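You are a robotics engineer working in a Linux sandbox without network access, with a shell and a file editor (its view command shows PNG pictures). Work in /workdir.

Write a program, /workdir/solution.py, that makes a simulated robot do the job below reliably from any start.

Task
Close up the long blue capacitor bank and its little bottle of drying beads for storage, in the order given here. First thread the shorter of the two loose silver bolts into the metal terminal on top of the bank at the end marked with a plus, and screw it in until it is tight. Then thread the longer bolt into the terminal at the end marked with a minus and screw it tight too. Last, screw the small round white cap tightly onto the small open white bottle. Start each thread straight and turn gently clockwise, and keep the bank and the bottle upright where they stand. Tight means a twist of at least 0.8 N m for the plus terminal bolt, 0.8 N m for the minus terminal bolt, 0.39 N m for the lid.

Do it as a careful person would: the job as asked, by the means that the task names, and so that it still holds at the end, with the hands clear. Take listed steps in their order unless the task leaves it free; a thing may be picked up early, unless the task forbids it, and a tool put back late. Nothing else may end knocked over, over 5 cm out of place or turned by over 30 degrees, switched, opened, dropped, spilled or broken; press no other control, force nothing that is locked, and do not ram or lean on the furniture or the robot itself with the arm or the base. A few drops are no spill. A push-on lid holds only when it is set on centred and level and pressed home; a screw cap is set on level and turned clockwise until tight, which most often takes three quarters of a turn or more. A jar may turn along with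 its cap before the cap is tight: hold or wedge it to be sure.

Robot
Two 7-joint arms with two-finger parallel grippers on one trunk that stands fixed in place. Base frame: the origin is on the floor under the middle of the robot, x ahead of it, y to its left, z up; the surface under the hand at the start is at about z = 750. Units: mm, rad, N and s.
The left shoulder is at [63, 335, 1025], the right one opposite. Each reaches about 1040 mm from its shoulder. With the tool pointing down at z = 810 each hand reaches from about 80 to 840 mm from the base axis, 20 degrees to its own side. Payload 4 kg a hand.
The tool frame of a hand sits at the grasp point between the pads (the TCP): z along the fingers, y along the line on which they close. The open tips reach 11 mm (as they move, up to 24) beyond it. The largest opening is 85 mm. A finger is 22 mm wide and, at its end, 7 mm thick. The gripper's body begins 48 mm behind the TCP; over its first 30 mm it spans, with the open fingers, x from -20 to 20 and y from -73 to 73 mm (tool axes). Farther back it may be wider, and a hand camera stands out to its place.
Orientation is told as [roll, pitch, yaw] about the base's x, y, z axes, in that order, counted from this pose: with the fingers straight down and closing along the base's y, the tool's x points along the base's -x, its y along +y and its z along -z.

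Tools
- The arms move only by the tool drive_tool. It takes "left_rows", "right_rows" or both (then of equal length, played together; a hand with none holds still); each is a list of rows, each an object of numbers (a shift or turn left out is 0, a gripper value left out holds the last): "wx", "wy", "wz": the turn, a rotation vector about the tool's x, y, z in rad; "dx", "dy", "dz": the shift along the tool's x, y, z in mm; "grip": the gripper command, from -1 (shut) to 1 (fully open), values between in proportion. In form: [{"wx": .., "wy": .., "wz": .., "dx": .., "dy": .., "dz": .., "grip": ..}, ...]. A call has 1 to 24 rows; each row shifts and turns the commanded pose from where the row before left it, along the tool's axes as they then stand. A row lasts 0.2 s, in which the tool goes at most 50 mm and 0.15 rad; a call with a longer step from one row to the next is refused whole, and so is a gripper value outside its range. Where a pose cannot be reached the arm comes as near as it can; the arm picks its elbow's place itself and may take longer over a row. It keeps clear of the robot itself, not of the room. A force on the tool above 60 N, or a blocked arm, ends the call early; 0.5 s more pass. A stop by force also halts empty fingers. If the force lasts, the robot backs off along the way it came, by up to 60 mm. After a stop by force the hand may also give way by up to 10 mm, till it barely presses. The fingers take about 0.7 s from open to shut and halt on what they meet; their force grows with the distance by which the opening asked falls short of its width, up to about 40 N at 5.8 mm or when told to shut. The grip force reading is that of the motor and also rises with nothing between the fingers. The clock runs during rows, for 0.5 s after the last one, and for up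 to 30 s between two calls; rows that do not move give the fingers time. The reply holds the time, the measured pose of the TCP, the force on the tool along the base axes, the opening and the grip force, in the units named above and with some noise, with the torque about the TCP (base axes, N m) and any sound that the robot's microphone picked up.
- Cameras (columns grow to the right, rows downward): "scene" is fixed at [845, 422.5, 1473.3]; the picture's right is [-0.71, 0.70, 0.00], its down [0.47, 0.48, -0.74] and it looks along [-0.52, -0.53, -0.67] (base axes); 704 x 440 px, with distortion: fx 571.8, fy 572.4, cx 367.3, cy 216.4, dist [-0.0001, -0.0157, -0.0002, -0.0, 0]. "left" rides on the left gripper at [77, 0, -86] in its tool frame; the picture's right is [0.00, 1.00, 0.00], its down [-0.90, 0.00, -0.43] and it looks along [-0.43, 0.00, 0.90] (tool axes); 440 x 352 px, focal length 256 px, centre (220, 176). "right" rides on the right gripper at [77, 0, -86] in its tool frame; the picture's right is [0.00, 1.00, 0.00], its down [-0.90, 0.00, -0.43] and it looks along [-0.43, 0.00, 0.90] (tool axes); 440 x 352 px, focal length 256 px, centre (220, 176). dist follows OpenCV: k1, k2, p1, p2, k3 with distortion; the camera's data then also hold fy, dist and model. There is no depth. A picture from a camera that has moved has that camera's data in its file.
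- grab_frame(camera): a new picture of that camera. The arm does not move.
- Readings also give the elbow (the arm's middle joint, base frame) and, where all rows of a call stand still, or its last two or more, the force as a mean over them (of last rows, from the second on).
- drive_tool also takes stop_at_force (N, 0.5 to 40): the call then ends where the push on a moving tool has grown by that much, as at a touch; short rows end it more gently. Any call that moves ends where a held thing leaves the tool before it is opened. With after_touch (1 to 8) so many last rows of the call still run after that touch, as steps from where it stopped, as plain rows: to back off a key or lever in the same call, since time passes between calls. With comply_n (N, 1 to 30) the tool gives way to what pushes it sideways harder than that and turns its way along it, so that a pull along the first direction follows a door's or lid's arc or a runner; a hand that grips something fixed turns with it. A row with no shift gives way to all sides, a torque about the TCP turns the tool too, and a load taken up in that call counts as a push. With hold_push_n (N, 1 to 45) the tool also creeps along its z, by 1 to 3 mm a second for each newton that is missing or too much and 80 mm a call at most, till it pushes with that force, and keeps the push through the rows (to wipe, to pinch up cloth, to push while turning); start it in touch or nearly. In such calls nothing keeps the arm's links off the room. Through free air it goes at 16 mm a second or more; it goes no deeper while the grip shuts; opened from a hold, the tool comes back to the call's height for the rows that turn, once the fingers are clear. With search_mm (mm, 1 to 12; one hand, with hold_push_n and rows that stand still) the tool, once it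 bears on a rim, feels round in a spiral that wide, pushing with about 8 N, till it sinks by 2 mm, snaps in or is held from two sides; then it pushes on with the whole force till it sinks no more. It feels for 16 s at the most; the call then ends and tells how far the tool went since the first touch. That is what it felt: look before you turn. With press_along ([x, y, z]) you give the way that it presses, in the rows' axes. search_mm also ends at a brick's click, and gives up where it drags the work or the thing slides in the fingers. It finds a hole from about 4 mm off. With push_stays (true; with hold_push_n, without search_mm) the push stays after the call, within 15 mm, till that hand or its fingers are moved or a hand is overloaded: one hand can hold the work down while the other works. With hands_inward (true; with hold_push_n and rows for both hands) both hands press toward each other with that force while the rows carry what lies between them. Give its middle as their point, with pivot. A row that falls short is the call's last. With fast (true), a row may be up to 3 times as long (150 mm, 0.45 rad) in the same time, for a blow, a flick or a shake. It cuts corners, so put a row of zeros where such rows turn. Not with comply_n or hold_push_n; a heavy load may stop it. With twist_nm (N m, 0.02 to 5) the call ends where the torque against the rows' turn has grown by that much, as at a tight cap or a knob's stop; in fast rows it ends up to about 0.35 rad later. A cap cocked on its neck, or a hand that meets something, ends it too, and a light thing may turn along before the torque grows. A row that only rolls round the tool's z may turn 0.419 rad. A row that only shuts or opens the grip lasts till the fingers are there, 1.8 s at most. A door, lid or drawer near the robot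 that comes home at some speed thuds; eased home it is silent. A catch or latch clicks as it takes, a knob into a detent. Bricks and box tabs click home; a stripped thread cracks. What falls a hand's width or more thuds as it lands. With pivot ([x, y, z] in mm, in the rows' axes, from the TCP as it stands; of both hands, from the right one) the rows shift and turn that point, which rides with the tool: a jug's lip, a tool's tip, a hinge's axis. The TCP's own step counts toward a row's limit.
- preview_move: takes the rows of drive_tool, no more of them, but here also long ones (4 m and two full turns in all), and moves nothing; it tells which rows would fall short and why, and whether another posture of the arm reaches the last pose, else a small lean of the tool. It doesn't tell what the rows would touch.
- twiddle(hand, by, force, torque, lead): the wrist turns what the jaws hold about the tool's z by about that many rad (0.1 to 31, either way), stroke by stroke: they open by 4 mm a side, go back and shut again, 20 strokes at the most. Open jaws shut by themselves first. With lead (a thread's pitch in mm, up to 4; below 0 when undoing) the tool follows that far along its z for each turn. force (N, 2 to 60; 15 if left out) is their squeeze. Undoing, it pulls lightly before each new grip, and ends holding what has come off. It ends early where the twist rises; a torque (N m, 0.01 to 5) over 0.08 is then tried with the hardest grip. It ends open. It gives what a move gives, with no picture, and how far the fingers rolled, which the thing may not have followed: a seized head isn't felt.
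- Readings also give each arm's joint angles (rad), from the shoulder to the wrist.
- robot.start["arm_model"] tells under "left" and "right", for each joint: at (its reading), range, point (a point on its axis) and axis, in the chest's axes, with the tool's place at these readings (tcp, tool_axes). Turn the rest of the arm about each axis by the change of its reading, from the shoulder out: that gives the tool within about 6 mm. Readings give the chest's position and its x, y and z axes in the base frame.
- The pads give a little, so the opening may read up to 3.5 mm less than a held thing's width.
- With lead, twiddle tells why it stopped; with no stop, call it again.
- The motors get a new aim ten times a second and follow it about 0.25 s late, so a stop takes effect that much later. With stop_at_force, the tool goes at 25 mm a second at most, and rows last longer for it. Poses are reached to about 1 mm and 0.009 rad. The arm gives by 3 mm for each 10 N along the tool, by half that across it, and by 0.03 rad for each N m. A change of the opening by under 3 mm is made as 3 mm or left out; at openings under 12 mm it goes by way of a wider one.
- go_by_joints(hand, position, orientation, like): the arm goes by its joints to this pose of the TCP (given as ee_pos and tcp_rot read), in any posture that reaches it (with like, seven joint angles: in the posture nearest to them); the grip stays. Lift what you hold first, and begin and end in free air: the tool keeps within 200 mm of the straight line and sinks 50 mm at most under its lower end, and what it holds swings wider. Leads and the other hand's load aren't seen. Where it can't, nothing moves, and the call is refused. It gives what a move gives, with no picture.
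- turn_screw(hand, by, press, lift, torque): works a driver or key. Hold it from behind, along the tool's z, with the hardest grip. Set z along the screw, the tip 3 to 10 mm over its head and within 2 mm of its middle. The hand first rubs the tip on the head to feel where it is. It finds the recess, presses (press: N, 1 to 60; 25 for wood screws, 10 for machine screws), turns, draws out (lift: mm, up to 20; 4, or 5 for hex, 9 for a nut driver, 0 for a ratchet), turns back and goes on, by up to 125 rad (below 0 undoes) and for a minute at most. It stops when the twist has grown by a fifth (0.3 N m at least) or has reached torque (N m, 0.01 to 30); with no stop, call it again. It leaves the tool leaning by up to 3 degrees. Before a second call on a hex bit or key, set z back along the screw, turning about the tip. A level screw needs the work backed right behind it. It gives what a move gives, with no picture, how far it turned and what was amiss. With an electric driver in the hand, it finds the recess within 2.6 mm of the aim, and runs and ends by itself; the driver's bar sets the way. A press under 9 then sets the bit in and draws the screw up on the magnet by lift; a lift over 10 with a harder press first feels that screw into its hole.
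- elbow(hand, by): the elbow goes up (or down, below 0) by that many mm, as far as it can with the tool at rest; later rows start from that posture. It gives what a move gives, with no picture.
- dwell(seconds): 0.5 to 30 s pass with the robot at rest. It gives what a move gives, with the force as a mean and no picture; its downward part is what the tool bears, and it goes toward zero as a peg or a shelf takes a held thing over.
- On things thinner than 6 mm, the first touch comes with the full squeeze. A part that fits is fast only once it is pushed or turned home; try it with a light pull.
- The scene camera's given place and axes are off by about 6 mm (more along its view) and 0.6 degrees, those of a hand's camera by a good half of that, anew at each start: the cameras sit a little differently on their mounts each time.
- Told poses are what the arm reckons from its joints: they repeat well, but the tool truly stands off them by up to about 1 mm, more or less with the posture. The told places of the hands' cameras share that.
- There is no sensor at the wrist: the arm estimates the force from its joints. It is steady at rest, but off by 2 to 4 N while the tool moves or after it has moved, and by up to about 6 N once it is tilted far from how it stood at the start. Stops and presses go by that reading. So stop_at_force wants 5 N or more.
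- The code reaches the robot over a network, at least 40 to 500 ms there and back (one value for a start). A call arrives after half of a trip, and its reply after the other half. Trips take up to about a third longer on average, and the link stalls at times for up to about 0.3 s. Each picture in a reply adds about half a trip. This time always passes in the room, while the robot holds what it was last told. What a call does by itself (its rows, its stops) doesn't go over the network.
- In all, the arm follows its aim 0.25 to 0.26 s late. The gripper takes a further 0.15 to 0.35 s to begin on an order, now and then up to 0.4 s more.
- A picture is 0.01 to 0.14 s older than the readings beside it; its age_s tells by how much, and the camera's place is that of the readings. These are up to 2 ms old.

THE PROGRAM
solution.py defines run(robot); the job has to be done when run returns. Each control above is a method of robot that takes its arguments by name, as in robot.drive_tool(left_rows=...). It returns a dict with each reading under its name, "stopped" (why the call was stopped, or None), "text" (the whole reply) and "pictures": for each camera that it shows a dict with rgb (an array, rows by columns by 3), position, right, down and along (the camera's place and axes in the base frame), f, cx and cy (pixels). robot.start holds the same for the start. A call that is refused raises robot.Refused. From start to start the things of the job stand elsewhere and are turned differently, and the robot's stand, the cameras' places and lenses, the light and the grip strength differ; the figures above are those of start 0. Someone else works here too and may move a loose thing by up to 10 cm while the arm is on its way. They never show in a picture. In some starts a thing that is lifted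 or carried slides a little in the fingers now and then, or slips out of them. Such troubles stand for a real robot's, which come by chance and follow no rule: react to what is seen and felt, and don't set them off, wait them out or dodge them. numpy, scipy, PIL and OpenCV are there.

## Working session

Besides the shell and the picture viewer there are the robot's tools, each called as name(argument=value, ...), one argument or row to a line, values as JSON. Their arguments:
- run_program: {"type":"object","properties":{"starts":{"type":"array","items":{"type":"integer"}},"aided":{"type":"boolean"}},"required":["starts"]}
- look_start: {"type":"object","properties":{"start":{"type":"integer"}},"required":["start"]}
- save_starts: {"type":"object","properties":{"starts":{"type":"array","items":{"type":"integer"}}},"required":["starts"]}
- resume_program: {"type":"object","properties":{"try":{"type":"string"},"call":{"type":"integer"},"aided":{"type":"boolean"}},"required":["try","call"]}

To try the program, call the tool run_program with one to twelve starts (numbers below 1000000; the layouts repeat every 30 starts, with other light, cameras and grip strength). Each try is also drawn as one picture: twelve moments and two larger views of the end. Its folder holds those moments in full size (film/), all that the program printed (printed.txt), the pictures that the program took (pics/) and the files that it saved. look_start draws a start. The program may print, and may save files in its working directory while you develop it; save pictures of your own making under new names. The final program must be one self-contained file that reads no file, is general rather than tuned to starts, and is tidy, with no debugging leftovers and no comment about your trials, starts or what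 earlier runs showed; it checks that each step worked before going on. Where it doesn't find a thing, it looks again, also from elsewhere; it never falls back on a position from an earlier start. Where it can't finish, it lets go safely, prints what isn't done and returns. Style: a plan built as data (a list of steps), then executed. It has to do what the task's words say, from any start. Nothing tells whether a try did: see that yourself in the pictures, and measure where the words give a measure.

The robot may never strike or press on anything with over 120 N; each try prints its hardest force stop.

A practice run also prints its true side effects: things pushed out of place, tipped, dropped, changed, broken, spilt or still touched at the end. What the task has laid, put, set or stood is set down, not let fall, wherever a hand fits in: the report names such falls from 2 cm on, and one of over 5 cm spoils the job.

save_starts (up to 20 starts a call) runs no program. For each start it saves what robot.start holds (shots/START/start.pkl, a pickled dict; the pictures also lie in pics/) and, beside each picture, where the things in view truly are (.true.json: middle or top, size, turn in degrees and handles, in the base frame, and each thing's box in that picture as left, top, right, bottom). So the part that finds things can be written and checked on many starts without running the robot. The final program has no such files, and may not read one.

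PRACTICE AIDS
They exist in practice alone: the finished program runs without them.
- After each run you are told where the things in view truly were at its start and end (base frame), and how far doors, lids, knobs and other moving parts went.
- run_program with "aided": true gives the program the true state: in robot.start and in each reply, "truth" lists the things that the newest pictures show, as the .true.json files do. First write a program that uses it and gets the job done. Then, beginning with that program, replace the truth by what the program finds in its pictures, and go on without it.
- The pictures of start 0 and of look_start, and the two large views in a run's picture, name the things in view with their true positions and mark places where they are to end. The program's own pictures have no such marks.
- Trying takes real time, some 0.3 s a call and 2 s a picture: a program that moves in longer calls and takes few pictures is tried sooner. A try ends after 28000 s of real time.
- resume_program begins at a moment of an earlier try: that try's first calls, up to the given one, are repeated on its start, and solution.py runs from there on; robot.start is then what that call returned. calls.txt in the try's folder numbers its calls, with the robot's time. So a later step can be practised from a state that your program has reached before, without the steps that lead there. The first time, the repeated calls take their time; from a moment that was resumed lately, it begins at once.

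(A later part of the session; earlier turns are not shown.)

```bash
cd /workdir; ls runs | tail -14; cat runs/057_start339/printed.txt | cut -c1-220 | head -40; wc -l dev/p_*.py
```

```text
056_start322
056_start328
057_start330
057_start331
057_start332
057_start333
057_start334
057_start335
057_start336
057_start337
057_start338
057_start339
057_start340
057_start341
Could not thread the short bolt into the plus terminal: the right hand was stopped in row 7 (right hand): the held thing left the tool; the commanded pose is now the measured one.
Could not stand the short bolt up if it lies: the short bolt slipped from the fingers.
Could not stand the short bolt up if it lies: the short bolt slipped from the fingers.
Could not stand the short bolt up if it lies: the short bolt slipped from the fingers.
Could not stand the short bolt up if it lies: the right hand was stopped in row 16 (right hand): the held thing left the tool; the commanded pose is now the measured one.
Could not find the short bolt: the short bolt is not to be seen.
Could not find the short bolt: the short bolt is not to be seen.
Could not find the short bolt: the short bolt is not to be seen.
Could not find the short bolt: the short bolt is not to be seen.
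Could not find the short bolt: the short bolt is not to be seen.
Not done: find the short bolt; note what else is on the table; stand the short bolt up if it lies; stand the long bolt up if it lies; pick up the short bolt; thread the short bolt into the plus terminal; screw the short 
  267 dev/p_arm.py
  186 dev/p_find.py
   51 dev/p_fit.py
   99 dev/p_head.py
  540 dev/p_job.py
  148 dev/p_plan.py
  144 dev/p_see.py
  228 dev/p_table.py
 1663 total
```

View /workdir/runs/057_start339/film.png

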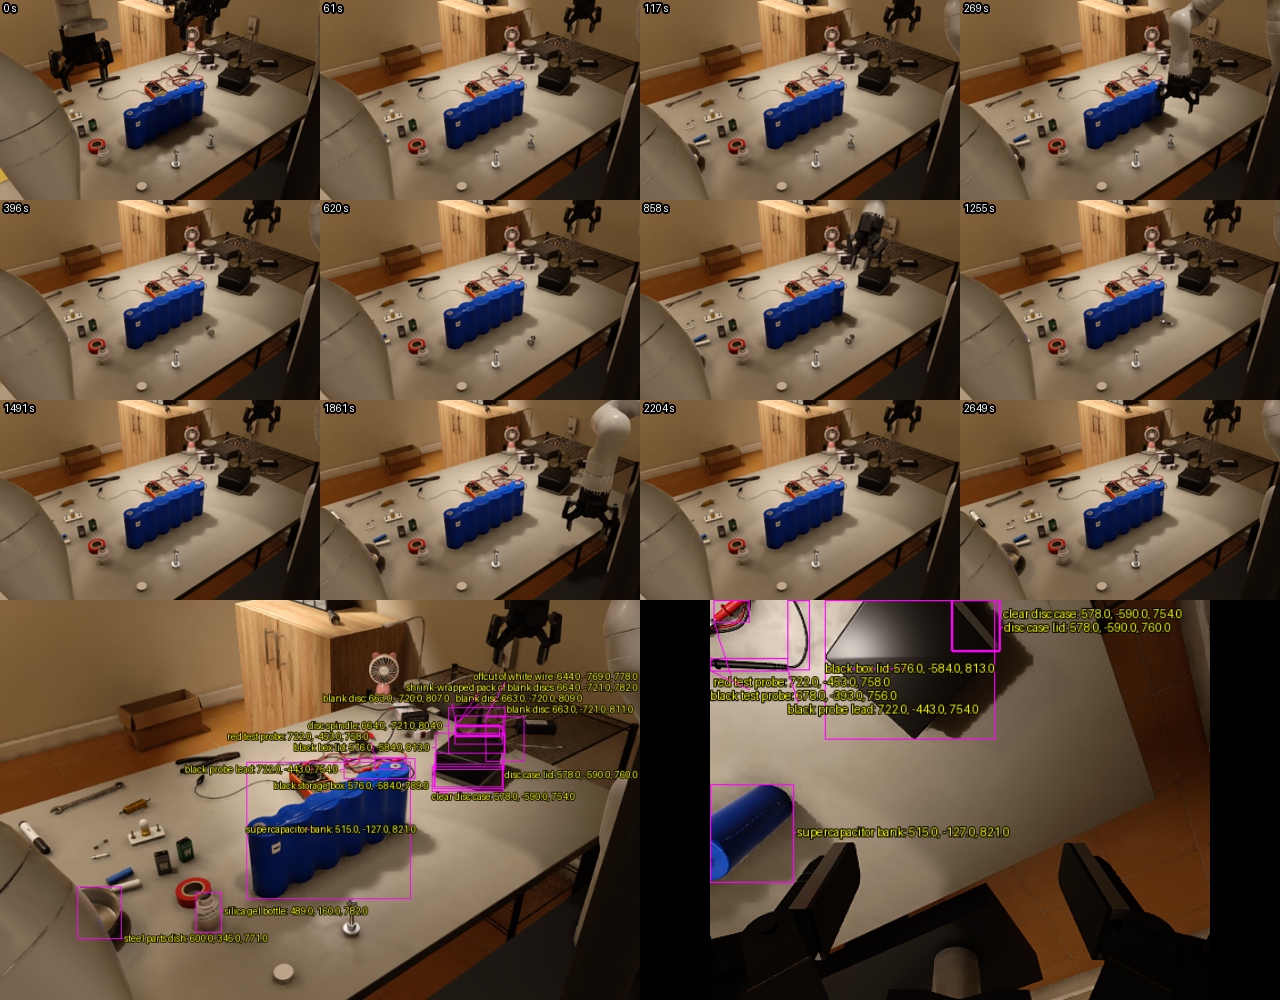

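```bash
cd /workdir; wc -l runs/057_start339/calls.txt; cut -c1-200 runs/057_start339/calls.txt | head -150
```

```text
890 runs/057_start339/calls.txt
1 7.8 s go_by_joints
2 15.8 s go_by_joints
3 17.7 s drive_tool
4 17.9 s grab_frame
5 21.2 s drive_tool
6 21.4 s grab_frame
7 24.7 s drive_tool
8 24.9 s grab_frame
9 26.8 s drive_tool
10 27.0 s grab_frame
11 30.3 s drive_tool
12 30.5 s grab_frame
13 34.8 s drive_tool
14 35.9 s drive_tool
15 38.1 s drive_tool
16 38.3 s grab_frame
17 41.7 s drive_tool
18 41.8 s grab_frame
19 45.2 s drive_tool
20 45.3 s grab_frame
21 47.4 s drive_tool
22 47.6 s grab_frame
23 51.0 s drive_tool
24 51.1 s grab_frame
25 61.0 s drive_tool
26 62.1 s drive_tool
27 65.9 s drive_tool
28 66.0 s grab_frame
29 67.8 s drive_tool
30 68.0 s grab_frame
31 69.6 s drive_tool
32 69.8 s grab_frame
33 75.4 s drive_tool
34 75.6 s grab_frame
35 77.4 s drive_tool
36 77.5 s grab_frame
37 79.3 s drive_tool
38 79.4 s grab_frame
39 84.5 s drive_tool
40 85.6 s drive_tool
41 91.0 s drive_tool
42 91.2 s grab_frame
43 93.0 s drive_tool
44 93.2 s grab_frame
45 94.7 s drive_tool
46 94.9 s grab_frame
47 100.5 s drive_tool
48 100.6 s grab_frame
49 102.3 s drive_tool
50 102.4 s grab_frame
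51 104.3 s drive_tool
52 104.5 s grab_frame
53 116.7 s drive_tool
54 117.8 s drive_tool
55 122.7 s drive_tool
56 122.9 s grab_frame
57 128.4 s drive_tool
58 128.6 s grab_frame
59 132.3 s drive_tool
60 133.4 s drive_tool
61 136.0 s drive_tool
62 136.2 s grab_frame
63 141.7 s drive_tool
64 141.8 s grab_frame
65 176.0 s drive_tool
66 177.1 s drive_tool
67 180.5 s drive_tool
68 180.7 s grab_frame
69 186.3 s drive_tool
70 186.4 s grab_frame
71 218.2 s drive_tool
72 219.4 s drive_tool
73 220.5 s drive_tool
74 224.3 s drive_tool
75 225.6 s drive_tool
76 225.7 s grab_frame
77 227.1 s drive_tool
78 232.5 s drive_tool
79 233.8 s drive_tool
80 233.9 s grab_frame
81 269.5 s drive_tool
82 270.5 s drive_tool
83 270.7 s grab_frame
84 276.2 s drive_tool
85 276.4 s grab_frame
86 292.1 s drive_tool
87 297.6 s drive_tool
88 297.8 s grab_frame
89 303.3 s drive_tool
90 303.5 s grab_frame
91 305.8 s drive_tool
92 309.1 s drive_tool
93 310.1 s drive_tool
94 310.3 s grab_frame
95 311.5 s drive_tool
96 311.7 s grab_frame
97 314.3 s drive_tool
98 315.4 s drive_tool
99 316.5 s drive_tool
100 317.6 s drive_tool
101 319.4 s drive_tool
102 320.9 s drive_tool
103 322.6 s drive_tool
104 324.8 s drive_tool
105 326.7 s drive_tool
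106 327.8 s drive_tool
107 331.4 s drive_tool
108 332.5 s drive_tool
109 334.2 s drive_tool
110 334.4 s grab_frame
111 337.8 s drive_tool
112 337.9 s grab_frame
113 341.6 s drive_tool
114 341.8 s grab_frame
115 343.7 s drive_tool
116 343.9 s grab_frame
117 347.2 s drive_tool
118 347.3 s grab_frame
119 351.4 s drive_tool
120 354.7 s go_by_joints
121 357.4 s drive_tool
122 359.4 s drive_tool
123 359.6 s grab_frame
124 362.9 s drive_tool
125 363.1 s grab_frame
126 366.4 s drive_tool
127 366.6 s grab_frame
128 368.5 s drive_tool
129 368.7 s grab_frame
130 372.0 s drive_tool
131 372.2 s grab_frame
132 395.9 s drive_tool
133 397.0 s drive_tool
134 400.3 s drive_tool
135 400.5 s grab_frame
136 406.1 s drive_tool
137 406.2 s grab_frame
138 420.2 s drive_tool
139 421.5 s drive_tool
140 422.5 s drive_tool
141 426.4 s drive_tool
142 427.7 s drive_tool
143 427.8 s grab_frame
144 429.2 s drive_tool
145 434.6 s drive_tool
146 435.9 s drive_tool
147 436.1 s grab_frame
148 437.5 s drive_tool
149 440.1 s drive_tool
150 440.3 s grab_frame
```

```bash
cd /workdir/dev; cat p_job.py
```

```text
def peak(twists):
    """The greatest mean of three readings in a row."""
    return np.convolve(twists, np.ones(3) / 3).max()


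def ring(radius):
    return list(radius * heading(np.arange(6) * np.pi / 3))


def held_swing(arm, view, forward):
    """The turn by which the bolt in a hand has left the upright; forward is the camera's side of it."""
    span = BOLT_SPAN[arm.load.name]
    swing = bolt_swing(view, arm.position + arm.axes @ arm.load.centre + span * UP, span + 0.8, forward)  #D
    say("  swing", np.degrees(swing @ np.cross(forward, UP)), np.degrees(swing @ forward))  #D
    return bolt_swing(view, arm.position + arm.axes @ arm.load.centre + span * UP, span + 0.8, forward)


class Job(Table):
    """The work of the hands."""

    def __init__(self, robot):
        super().__init__(robot)
        self.stance, self.lean, self.to_turn = None, None, {}

    def carrier(self):
        return next(arm for arm in self.arms if arm.load)

    def reach(self, arm, name, *how):
        """The best way for an arm to reach down to a thing; a way that comes near the clutter counts for less."""
        clear, close = (reach_down(arm, self.posts(without), self.places[name], *how) for without in ([name], [name, "clutter"]))
        return max(clear, close._replace(merit=0.1 * close.merit), key=by_score)

    def pick(self, name, locate, width, hanging, reach):
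        """Take a thing from above; locate(view, guess, search) tells where it is, twice on the way down."""
        arm, axes, place = reach.arm, reach.axes, self.places[name]
        say("  pick", name, arm.name, reach.merit, "angle", np.degrees(bearing(axes[:, 0])), reach.depth)  #D
        self.park(self.other(arm))
        arm.grip(width + 17)
        self.travel(arm, place + reach.offset + (reach.depth + 47) * UP, axes, within=1.5)
        place = locate(arm.view(), place, 14)
        arm.move(place + reach.offset + (reach.depth + 15) * UP, axes, within=0.5)
        self.places[name] = place = locate(arm.view(), place, 4)
        arm.move(place + reach.offset, axes, step=5, within=0.5, stop_at_force=10)
        arm.take(name, width)
        st(arm, "  gripped")  #D
        arm.load = Load(name, width, hanging, (self.places.pop(name), axes), (place - arm.position) @ arm.axes, np.eye(3))
        arm.rise(25)
        arm.check_load()

    def put_back(self, arm):
        place, axes = arm.load.origin
        axes = axes @ arm.load.righting
        with contextlib.suppress(Setback):
            self.travel(arm, place + 22 * UP - axes @ arm.load.centre, axes)
        for _ in range(8):
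            if arm.feel_down(36):
                return

    def bolt_moves(self, bolt, arm, posts):
        """Merit, pick and set-down of the ways to bring a lying bolt home: upright, or lying so that it can be tipped up next."""
        axis, home, round_about = self.lying[bolt], self.homes[bolt], np.arange(24) * np.pi / 12
        washer = at_height(self.places[bolt] - (BOLT_LENGTH[bolt] / 2 - WASHER_UP) * axis, TABLE + WASHER_RADIUS)
        for slant, side in [(0.62, 1), (0.42, 1), (0.0, 1), (0.0, -1)]:
            dip = slant + np.arcsin(axis[2])
            centre = [4, 0, FINGERTIP - 7 * (1 - np.sin(slant)) / np.cos(slant)] - BOLT_SPAN[bolt] * UP @ pointing(0.0, dip)
            taking = slanted_reach(arm, posts, washer, centre * [side, 1, 1], bearing(side * axis), QUARTER + slant)
            if slant:
                placing = slanted_reach(arm, posts, home, centre, round_about, dip)
            else:
                handy = slanted_reach(arm, posts, at_height(home, washer[2]), centre, round_about, QUARTER + 0.62)
                placing = slanted_reach(arm, posts, handy.point, centre * [side, 1, 1], bearing(side * handy.axes[:, 0]), QUARTER)
            yield (slant + 0.03) * taking.merit * placing.merit, arm, taking, placing, slant > 0

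    def bolt_pulls(self, bolt, arm, posts):
        """Merit, start and end of the ways to slide a lying bolt into the open, with the hand leaning off the bank's wall."""
        def room(goal):
            path = np.pad(np.linspace(middle, goal, 4), [(0, 0), (0, 1)])[:, None]
            return clearance(path, posts, table=False).clip(max=100).sum() * self.first_bare[table_cells(goal, 60)].mean()

        middle, away = at_height(self.places[bolt], TABLE + 10), off_line(self.places[bolt], self.places["plus"], self.places["minus"])
        goal = max(middle + 75 * heading(np.arange(12) * np.pi / 6), key=room)
        for aside, dip in itertools.product((0.0, -0.6, 0.6), (0.75, 1.0, 1.25)):
            start, end = (slanted_reach(arm, posts, point, [-3, 0, FINGERTIP - 3], bearing(-away) + aside, dip, 80.0)
                          for point in (middle, goal))
            yield np.cos(aside) * start.merit * end.merit, arm, start, end

    def best_way(self, bolt, ways):
        """The best of both arms' ways to handle a lying bolt; those that come near the clutter are the last resort."""
        return max([(liking * merit, *way) for ignored, liking in [([bolt], 1.0), ([bolt, "clutter"], 0.02)] for arm in self.arms
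                    for merit, *way in ways(bolt, arm, self.posts(ignored) + TRUNK)], key=by_score)

    def stand_bolt(self, bolt):
        """Stand a bolt that has fallen over where it stood at first."""
        for _ in range(5):
            if bolt not in self.lying:
                return
            merit, arm, taking, placing, upright = self.best_way(bolt, self.bolt_moves)
            say("  stand", merit, arm.name, upright, taking.point, np.degrees(bearing(self.lying[bolt])), taking.joints, placing.joints, np.degrees(bearing(placing.axes[:, 0])))  #D
            if merit:
                self.carry_over(arm, bolt, taking, placing, upright)
            else:
                placing, upright = self.draw_out(bolt), False
            if not self.bolt_at(bolt, at_height(placing.point, TABLE), upright):
                raise Setback(f"the {bolt} did not stay as it was set down")
        raise Setback(f"the {bolt} cannot be stood up")

    def come_down(self, arm, way, opening):
        self.park(self.other(arm))
        self.park(arm)
        arm.grip(opening)
        if not arm.swing_above(way):
            raise OutOfReach(f"the {arm.name} arm cannot take the planned posture")
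        arm.move(way.position - 40 * way.axes[:, 2], way.axes, within=0.7, stop_at_force=15)
        arm.move(way.position, way.axes, step=5, within=0.5, stop_at_force=10)

    def draw_out(self, bolt):
        """Pinch a bolt that lies too near other things, however it comes to hand, and slide it clear; gives the pose at the end."""
        merit, arm, start, end = self.best_way(bolt, self.bolt_pulls)
        say("  draw", merit, arm.name, start.point, end.point, start.joints)  #D
        if not merit:
            raise Setback(f"there is no room to take the lying {bolt}")
        self.come_down(arm, start, 80.0)
        del self.places[bolt]
        arm.grip(0)
        st(arm, "  pinched")  #D
        arm.move(end.position + 2 * UP, end.axes, step=10, stop_at_force=15)
        arm.grip(80.0)
        arm.withdraw()
        return end

    def carry_over(self, arm, bolt, taking, placing, upright):
        """Take a bolt in one posture of the arm and set it down in another."""
        width = 2 * FLANGE_RADIUS
        self.come_down(arm, taking, width + 17)
        arm.take(bolt, width)
        st(arm, "  gripped")  #D
        del self.places[bolt]
        arm.load = Load(bolt, width, 60.0, (placing.point, placing.axes), (taking.point - arm.position) @ arm.axes, np.eye(3))
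        arm.rise(25)
        arm.check_load()
        tr(self, arm.name, "terminal bolt")  #D
        arm.move(at_height(arm.position, SWING_HEIGHT))
        arm.swing_above(placing)
        arm.check_load()
        if upright:
            self.travel(arm, placing.position + 60 * UP, placing.axes)
            arm.load.allow_for(held_swing(arm, arm.view(), -heading(arm.angle)), arm.axes)
        tr(self, arm.name, "terminal bolt")  #D
        self.put_back(arm)
        st(arm, "  set down")  #D
        arm.let_go()
        tr(self, arm.name, "terminal bolt")  #D
        arm.withdraw()

    def bolt_leans(self, bolt, terminal):
        found = [way for way in leans(self.arms, self.places[terminal] + (BOLT_LENGTH[bolt] + 12) * UP) if way[0] > 0]
        if not found:
            raise Hopeless(f"the {terminal} terminal is out of reach")
        return found

    def pick_bolt(self, bolt, terminal):
        """Take a bolt by the flange under its head, well down the pads, leaning where reach or room call for it."""
        if bolt in self.mounted:
            return
        length = BOLT_LENGTH[bolt]
        flange = length - FLANGE_DOWN
        ways = [(merit * liking * reach.merit, reach, lean) for merit, arm, lean in self.bolt_leans(bolt, terminal)
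                for depth, liking in GRIP_DEPTHS for reach in [self.reach(arm, bolt, flange - WASHER_UP, depth, lean.dip, 34)]]
        merit, reach, self.lean = max(ways, key=by_score)
        if not merit:
            raise Setback(f"there is no room to take the {bolt}")
        views = self.look_closely(self.places[bolt] - WASHER_UP * UP, SLANT, reach.arm)

        def locate(view, guess, search):
            _, foot, _ = bolt_match(views, guess - WASHER_UP * UP, length, search=search)
            score, seen, _ = bolt_match([view], foot, length, search=search)
            say("  locate", foot, score, seen - foot, [(c - foot)[:2].round(1).tolist() + [round(float(q), 2)] for v in views + [view] for c, q in [fit_outline(v, foot + WASHER_UP * UP, 4, WASHER_RADIUS)]])  #D
            washer, quality = fit_outline(view, foot + WASHER_UP * UP, search, WASHER_RADIUS)
            if not (score > 0.12 and apart(seen, foot) < 4 or quality > 0.55 and apart(washer, foot) < 2):
                raise Setback(f"the {bolt} is not where it was")
            return foot + WASHER_UP * UP

        self.pick(bolt, locate, 2 * FLANGE_RADIUS, flange, reach)

    def bolt_stroke(self, arm, hole):
        """First bearing, tool axes and length of a stroke that turns the held bolt, upright, on its hole."""
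        ways = []
        for stroke in (self.lean.stroke, QUARTER):
            for aside in np.arange(-3, 4) * 0.55:
                angles = arm.facing(hole) + aside + stroke * np.linspace(0.5, -0.5, 5)
                axes = pointing(angles, self.lean.dip) @ arm.load.righting
                ease = arm.ease(hole + (arm.hanging + 12) * UP - FINGERTIP * axes[..., 2], axes).min()
                ways.append((ease * stroke * (1 - 0.3 * abs(aside)) * (abs(aside) + stroke / 2 < 2.7), angles[0], axes[0], stroke))
        return max(ways, key=by_score)[1:]

    def start_bolt(self, bolt, terminal):
        """Stand the bolt on its hole, make sure by touch and sight that it is straight, and turn it until it catches."""
        if bolt in self.mounted:
            return
        arm, hole = self.carrier(), self.places[terminal]
        load = arm.load
        for attempt, offset in enumerate([0 * UP] * 6 + ring(2.2)):
            angle, axes, stroke = self.bolt_stroke(arm, hole)
            self.travel(arm, hole + (arm.hanging + 12) * UP - 35 * heading(angle) - FINGERTIP * axes[:, 2], axes, within=1.5)
            view = arm.view()
            self.places[terminal] = hole = sight(view, "terminal", hole, 14, TERMINAL_RADIUS)
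            tr(self, arm.name, terminal + " terminal bolt")  #D
            if attempt and load.allow_for(held_swing(arm, view, heading(angle)), axes):
                continue
            arm.move(hole + offset + (WASHER_UP + 15) * UP - axes @ load.centre, axes, within=0.7, stop_at_force=10)
            touched = arm.feel_down(29, force=7)
            slid = (arm.position + axes @ load.centre - hole)[2] - WASHER_UP
            st(arm, f"  touch slid {slid:.1f}")  #D
            load.centre = load.centre - touched * slid * UP @ axes
            tr(self, arm.name, terminal + " terminal bolt")  #D
            if touched and np.linalg.norm(held_swing(arm, arm.view(), heading(angle))) < 0.1:
                turned = arm.turn_about(hole + offset, stroke, hold_push_n=6, press_along=(-UP @ arm.axes).tolist())
                if self.thread_holds(arm):
                    arm.let_go()
                    self.mounted[bolt], self.to_turn[bolt] = terminal, 2 * np.pi * THREAD_TURNS - turned
                    return
            arm.rise(4)
        raise Setback("the thread did not catch")

    def thread_holds(self, arm):
        """Pull lightly on the held bolt: it has caught if it resists rather than rises."""
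        height = arm.position[2]
        st(arm, "  turned")  #D
        arm.drive([row(UP @ arm.axes)] * 9 + [{}])
        st(arm, "  pulled")  #D
        arm.check_load()
        if arm.position[2] - height + 0.25 * arm.read("contact_force")[2] > 2.5:
            return False
        arm.drive([row(-5 * UP @ arm.axes), {}])
        return True

    def run_down(self, bolt, terminal):
        """Turn a started bolt by its flange, stroke by stroke, for the length of its thread."""
        _, arm, lean = max(self.bolt_leans(bolt, terminal), key=by_score)
        hole = self.places[terminal]
        axes = pointing(arm.facing(hole) + lean.stroke / 2, lean.dip)
        position = hole + (BOLT_LENGTH[bolt] - THREAD_DEPTH - FLANGE_DOWN) * UP + (7 - FINGERTIP) * axes[:, 2]
        say("  lean", arm.name, np.degrees(lean.dip))  #D
        self.park(self.other(arm))
        arm.grip(31)
        self.travel(arm, position + 28 * UP, axes, within=1.0)
        arm.move(position, axes, step=5, stop_at_force=10)
        while self.to_turn[bolt] > 0.1:
            stroke = min(lean.stroke, self.to_turn[bolt])
            arm.move(position, axes, within=0.7)
            arm.take(bolt, 2 * FLANGE_RADIUS)
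            turned = arm.turn_about(hole, stroke, PITCH * stroke / (2 * np.pi))
            self.to_turn[bolt] = 0.0 if turned < stroke / 4 else self.to_turn[bolt] - turned
            st(arm, f"  stroke tw {arm.twist(hole):.2f} {yaws(self, arm)[:3]}")  #D
            arm.grip(31)
        arm.rise(35)
        self.places[terminal] = at_height(sight(arm.view(), "washer", at_height(hole, SEAT_Z), 9, WASHER_RADIUS), TERMINAL_Z)

    def take_stance(self, point, without, ways, liking=np.ones_like):
        """Choose how both hands work at point, and swing the holding one in, a little short of it."""
        for ignored in (without, without + ["clutter"]):
            posts = self.posts(ignored) + TRUNK
            found = [stance for hold, turnings in ways for stance in stances(self.arms, posts, point, hold, turnings, liking)]
            while found:
                stance = max(found, key=by_score)
                holder, hold = stance.holder, stance.hold
                self.park(stance.turner)
                self.park(holder)
                holder.grip(hold.opening)
                say("  stance", stance.merit, holder.name, np.degrees(stance.angle), np.degrees(np.array(stance.turning[:3])), stance.joints, stance.gateway)  #D
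                if holder.swing_to(*side_pose(point, stance.angle, hold, BACK_OFF, SWING_HEIGHT - hold.low), stance.joints):
                    self.stance = stance, point
                    holder.move(*side_pose(point, stance.angle, hold, BACK_OFF, 70))
                    holder.move(*side_pose(point, stance.angle, hold, BACK_OFF, 12), stop_at_force=15)
                    return stance
                found = [other for other in found if abs(other.joints - stance.joints).max() > 0.3]
        raise Setback("the arms find no way to work there together")

    def bring_turner(self, opening):
        """Bring the upper hand in past the holding one, to above the work; gives its axes."""
        stance, point = self.stance
        above, axes = tips_at(at_height(point, stance.hold.passing - FINGERTIP), stance.angle + stance.turning.first, stance.turning.dip)
        stance.turner.grip(opening)
        stance.turner.move(stance.gateway, axes)
        stance.turner.move(above, axes)
        return axes

    def leave_stance(self):
        (stance, point), self.stance = self.stance, None
        holder, turner = stance.holder, stance.turner
        for arm in (turner, holder):
            arm.let_go()
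        with contextlib.suppress(Setback):
            if apart(turner.position, point) < 100:
                turner.move(at_height(turner.position, stance.hold.passing))
                turner.move(stance.gateway)
            self.park(turner)
        holder.grip(stance.hold.opening)
        holder.move(side_pose(point, holder.angle, stance.hold, BACK_OFF, 12)[0])
        holder.move(at_height(holder.position, SWING_HEIGHT))
        holder.swing_upright(*holder.berth)

    def turn_stepwise(self, centres, gauge, steps, enough=np.inf):
        """Turn hands clockwise about their centres in small steps; gives what gauge reads after each."""
        twists = []
        while len(twists) < steps and peak(twists + [0]) < enough:
            if self.link.drive({arm: arm.rows_about(centre, 0.04, step=0.021) + [{}] * 3 for arm, centre in centres.items()}):
                raise Setback("a hand was stopped while it tightened")
            twists.append(gauge())
        say("   twists", np.array(twists), "peak", peak(twists), [float(arm.read("grasp_force")) for arm in self.arms], yaws(self, self.stance[0].turner))  #D
        return twists

    def tighten_bolt(self, bolt, terminal):
        """One hand's grip is too weak for the twist, so both take the washer, from the side and from above, and turn it."""
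        washer = at_height(self.places[terminal], SEAT_Z)
        stance = self.take_stance(at_height(washer, BANK_TOP + 1), [bolt], WASHER_WAYS)
        holder, turner, hold = stance.holder, stance.turner, stance.hold
        holder.move(*side_pose(washer, stance.angle, hold, 30, 12), within=1.0)
        centre = sight(holder.view(), "washer", washer, 5, WASHER_RADIUS)
        holder.move(*side_pose(centre, stance.angle, hold, 0, 5), step=12, within=0.6, stop_at_force=10)
        holder.touch_down(20)
        holder.rise(1)
        st(holder, "  side touch")  #D
        axes = self.bring_turner(hold.opening)
        turner.move(at_height(washer, BANK_TOP + 40) - FINGERTIP * axes[:, 2], axes, within=1.0, stop_at_force=10)
        turner.move(at_height(washer, BANK_TOP + 10) - FINGERTIP * axes[:, 2], axes, within=0.5, stop_at_force=10)
        turner.touch_down(24)
        turner.rise(1.6)
        st(turner, "  top touch")  #D
        twist = self.twist_washer({holder: centre, turner: washer}, hold)
        self.leave_stance()
        if not twist:
            self.to_turn[bolt] = 2 * np.pi
            raise Setback(f"the {bolt} still turns freely")
        if twist < BOLT_TWIST:
            print(f"The {bolt} is as tight as both hands can turn it, but they felt only {twist:.2f} N m.")

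    def twist_washer(self, centres, hold):
        """Turn with both hands, pass by pass, until the twist is ample or grows no more; gives the twist, zero if not seated."""
        angles, steps, peaks, idle = {arm: arm.angle for arm in centres}, int(hold.swing / 0.04), [], 0.0

        def sweep(enough=np.inf):
            twists = self.turn_stepwise(centres, lambda: sum(arm.twist(centre) for arm, centre in centres.items()) - idle, steps, enough)
            self.link.drive({arm: [grip_row(hold.opening), {}, {}] for arm in centres})
            self.link.drive({arm: arm.rows_about(centre, wrap(arm.angle - angles[arm])) + [{}] for arm, centre in centres.items()})
            return twists

        idle, ample = np.mean(sweep()), 1.7 * BOLT_TWIST
        for _ in range(12):
            for arm in centres:
                arm.take("washer", 2 * WASHER_RADIUS)
            peaks.append(peak(sweep(ample)))
            firm = sum(twist > 0.55 for twist in peaks)
            if max(peaks) >= ample or firm >= (3 if max(peaks) > 1.4 * BOLT_TWIST else 7):
                return max(peaks)
            if len(peaks) == 5 and not firm:
                break
        return 0.0

    def pick_cap(self):
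        """Note how the bottle stands, and take the cap with the arm that reaches both best."""
        if "cap" in self.mounted:
            return
        if not self.bottle_at(self.places["bottle"]):
            raise Setback("the bottle is not where it was")
        ways = [(reach.merit * self.over_bottle(arm).merit, reach) for arm in self.arms
                for reach in [self.reach(arm, "cap", 0, CAP_HEIGHT - 2, QUARTER, 48)]]
        merit, reach = max(ways, key=by_score)
        if not merit:
            raise Setback("neither arm reaches both the cap and the bottle")
        self.pick("cap", lambda view, *near: sight(view, "cap", *near, CAP_RADIUS), 2 * CAP_RADIUS, CAP_HEIGHT, reach)

    def over_bottle(self, arm):
        return self.reach(arm, "bottle", CAPPED_Z - MOUTH_Z, CAP_HEIGHT - 2, QUARTER, 45)

    def set_cap(self):
        """Set the cap level on the neck; the height at which it touches tells whether it sits over the rim or on it."""
        if "cap" in self.mounted:
            return
        arm, mouth = self.carrier(), self.places["bottle"]
        axes = self.over_bottle(arm).axes
        self.travel(arm, mouth + (CAP_HEIGHT + 62) * UP - axes @ arm.load.centre, axes, within=1.5)
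        view = arm.view()
        self.places["bottle"] = mouth = sight(view, "bottle", mouth, 10, *MOUTH_AXES)
        hand, held = arm.position, arm.axes @ arm.load.centre
        cap = sight(view, "cap", hand + held, 10, CAP_RADIUS) - hand
        if apart(cap, held) > 1.2:
            arm.move(mouth + 6 * axes[:, 1] + (CAP_HEIGHT + 12) * UP - held, axes, within=1.0, stop_at_force=15)
            arm.touch_down(24)
            held[2] = MOUTH_Z + CAP_HEIGHT - arm.position[2]
            st(arm, f"  rim: cap slid {(arm.axes @ arm.load.centre - held)[2]:.1f}")  #D
            arm.rise(3)
            cap = sight(view, "cap", hand + held, 10, CAP_RADIUS) - hand
        else:
            arm.move(mouth + (CAP_HEIGHT + 12) * UP - cap, axes, within=1.0, stop_at_force=15)
        for offset in [0 * UP, *ring(1.0), *ring(2.0), *ring(3.2)]:
            arm.move(mouth + offset + (CAP_HEIGHT + 3) * UP - cap, axes, step=5, within=0.5)
            arm.touch_down(22)
            st(arm, f"  cap top {arm.position[2] + cap[2]:.1f} off {(arm.position + cap - mouth)[:2].round(1)}")  #D
            if arm.position[2] + cap[2] < CAPPED_Z + 2.8:
                arm.let_go()
                self.mounted["cap"] = "bottle"
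                arm.rise(25)
                tr(self, arm.name, "lid", "bottle")  #D
                return
            arm.rise(3)
        raise Setback("the cap does not go over the neck")

    def bottle_askew(self, angle):
        """How far the bottle's long axis is turned from a holding hand's bearing."""
        return wrap(2 * (self.bottle_lie - angle)) / 2

    def hold_bottle(self):
        """Hold the bottle from the side, best so that its oval body wedges against the cap's turn, and come down round the cap."""
        def liking(angle):
            return 0.2 + 0.8 * ramp(abs(self.bottle_askew(angle - 0.44)), 1.05, 0.7)

        cap = at_height(self.places["bottle"], CAPPED_Z)
        stance = self.take_stance(at_height(cap, MOUTH_Z - 5), ["bottle", "cap"], [(BOTTLE_HOLD, CAP_TURNINGS)], liking)
        holder, turner, hold = stance.holder, stance.turner, stance.hold
        holder.move(*side_pose(cap, stance.angle, hold, 45, 12), within=1.0, stop_at_force=15)
        sight(holder.view(), "cap", cap, 8, CAP_RADIUS)
        holder.move(*side_pose(cap, stance.angle, hold), step=12, within=0.6, stop_at_force=10)
        holder.take("bottle", sum(BOTTLE_AXES), 10)
        st(holder, f"  side grip, askew {np.degrees(self.bottle_askew(stance.angle)):.0f}")  #D
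        axes = self.bring_turner(46)
        turner.move(cap + (FINGERTIP + 30) * UP, axes, within=1.0)
        cap = sight(turner.view(), "cap", cap, 14, CAP_RADIUS)
        self.places["bottle"] = at_height(cap, MOUTH_Z)
        tr(self, turner.name, "lid", "bottle")  #D
        turner.move(cap + (FINGERTIP - CAP_HEIGHT + 2.5) * UP, axes, step=10, within=0.5, stop_at_force=10)

    def screw_cap(self):
        """Turn the cap in strokes until it resists, then in small steps until it is tight."""
        stance, mouth = self.stance[0], self.places["bottle"]
        holder, turner, axes, idle = stance.holder, stance.turner, stance.turner.axes, 0.0

        def gauge():
            return (2 * turner.twist(mouth) - holder.twist(mouth)) / 3 - idle

        def regrip():
            turner.grip(44)
            turner.move(at_height(mouth, turner.position[2]), axes, within=0.7)
            turner.take("cap", 2 * CAP_RADIUS)

        idle = np.mean(self.turn_stepwise({turner: mouth}, gauge, 6))
        for _ in range(round(6 * np.pi / stance.turning.stroke)):
            regrip()
            stopped = turner.drive(turner.rows_about(mouth, stance.turning.stroke, step=0.1) + [{}], hold_push_n=6, twist_nm=0.3)
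            st(turner, f"  cap tw {gauge():.2f} {holder.opening} {yaws(self, turner)[3:]}")  #D
            if stopped or gauge() > 0.3:
                regrip()
                if peak(self.turn_stepwise({turner: mouth}, gauge, 14, 1.45 * CAP_TWIST)) > 1.15 * CAP_TWIST:
                    break
        else:
            raise Setback("the cap does not get tight")
        self.square_bottle()
        self.leave_stance()

    def square_bottle(self):
        """Turn the bottle back by its cap if it went round in the holding hand, whose opening tells by how much."""
        stance, (long, short) = self.stance[0], BOTTLE_AXES
        before = self.bottle_askew(stance.angle)
        askew = np.arcsin(np.sqrt(ramp(((stance.holder.opening + 0.7) / 2) ** 2, short ** 2, long ** 2)))
        turned = (np.copysign(askew * (askew > 0.25), before) - before + 2.4) % np.pi - 2.4
        stance.holder.grip(stance.hold.opening)
        if abs(turned) > 0.25:
            stance.turner.drive(stance.turner.rows_about(self.places["bottle"], turned, step=0.05) + [{}])
        say("  bottle turned", np.degrees(turned), yaws(self, stance.turner)[3:])  #D

    def back_off(self):
        """After a setback: put back what is carried, let go, and bring both hands clear."""
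        for arm in self.arms:
            if arm.still_holds():
                with contextlib.suppress(Setback):
                    self.put_back(arm)
            if arm.load:
                self.lost[arm.load.name] = arm.position
            arm.let_go()
        if self.stance:
            with contextlib.suppress(Setback):
                self.leave_stance()
        for arm in sorted(self.arms, key=lambda arm: arm.position[2], reverse=True):
            with contextlib.suppress(Setback):
                self.park(arm)


Step = collections.namedtuple("Step", "stage words action things", defaults=[()])

PLAN = [
    Step("search", "look over the table", Job.survey),
    Step("search", "find the cap", Job.find_cap),
    Step("left camera", "calibrate the left camera", Job.calibrate, ("left",)),
    Step("right camera", "calibrate the right camera", Job.calibrate, ("right",)),
    Step("search", "find the bank", Job.find_bank),
    Step("signs", "read the signs on the bank", Job.read_signs),
    Step("search", "find the bottle", Job.find_bottle),
    Step("search", "find the long bolt", Job.find_bolt, ("long bolt",)),
    Step("search", "find the short bolt", Job.find_bolt, ("short bolt",)),
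    Step("search", "note what else is on the table", Job.find_clutter),
    Step("search", "stand the short bolt up if it lies", Job.stand_bolt, ("short bolt",)),
    Step("search", "stand the long bolt up if it lies", Job.stand_bolt, ("long bolt",)),
    Step("plus", "pick up the short bolt", Job.pick_bolt, ("short bolt", "plus")),
    Step("plus", "thread the short bolt into the plus terminal", Job.start_bolt, ("short bolt", "plus")),
    Step("plus", "screw the short bolt in", Job.run_down, ("short bolt", "plus")),
    Step("plus", "tighten the short bolt", Job.tighten_bolt, ("short bolt", "plus")),
    Step("minus", "pick up the long bolt", Job.pick_bolt, ("long bolt", "minus")),
    Step("minus", "thread the long bolt into the minus terminal", Job.start_bolt, ("long bolt", "minus")),
    Step("minus", "screw the long bolt in", Job.run_down, ("long bolt", "minus")),
    Step("minus", "tighten the long bolt", Job.tighten_bolt, ("long bolt", "minus")),
    Step("cap", "pick up the cap", Job.pick_cap),
    Step("cap", "set the cap on the bottle", Job.set_cap),
    Step("cap", "take hold of the bottle", Job.hold_bottle),
    Step("cap", "screw the cap tight", Job.screw_cap),
]


def run(robot):
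    """Work through the plan; a setback calls for a new search and for the steps of its own stage again."""
    job, done, setbacks = Job(robot), set(), collections.Counter()
    hook(job, robot)  #D
    while len(done) < len(PLAN):
        step = next(step for step in PLAN if step not in done)
        say("STEP", job.link.readings["t"], step.words)  #D
        try:
            step.action(job, *step.things)
            done.add(step)
        except Setback as trouble:
            print(f"Could not {step.words}: {trouble}.")
            say("SETBACK", trouble)  #D
            job.back_off()
            setbacks[step] += 1
            if setbacks[step] == TRIES or isinstance(trouble, Hopeless):
                left = [other.words for other in PLAN[PLAN.index(step):] if other not in done]
                print(f"Not done: {'; '.join(left)}.")
                return
            done -= {other for other in PLAN if other.stage in ("search", step.stage)}
    print("Both bolts and the cap are screwed on.")
```

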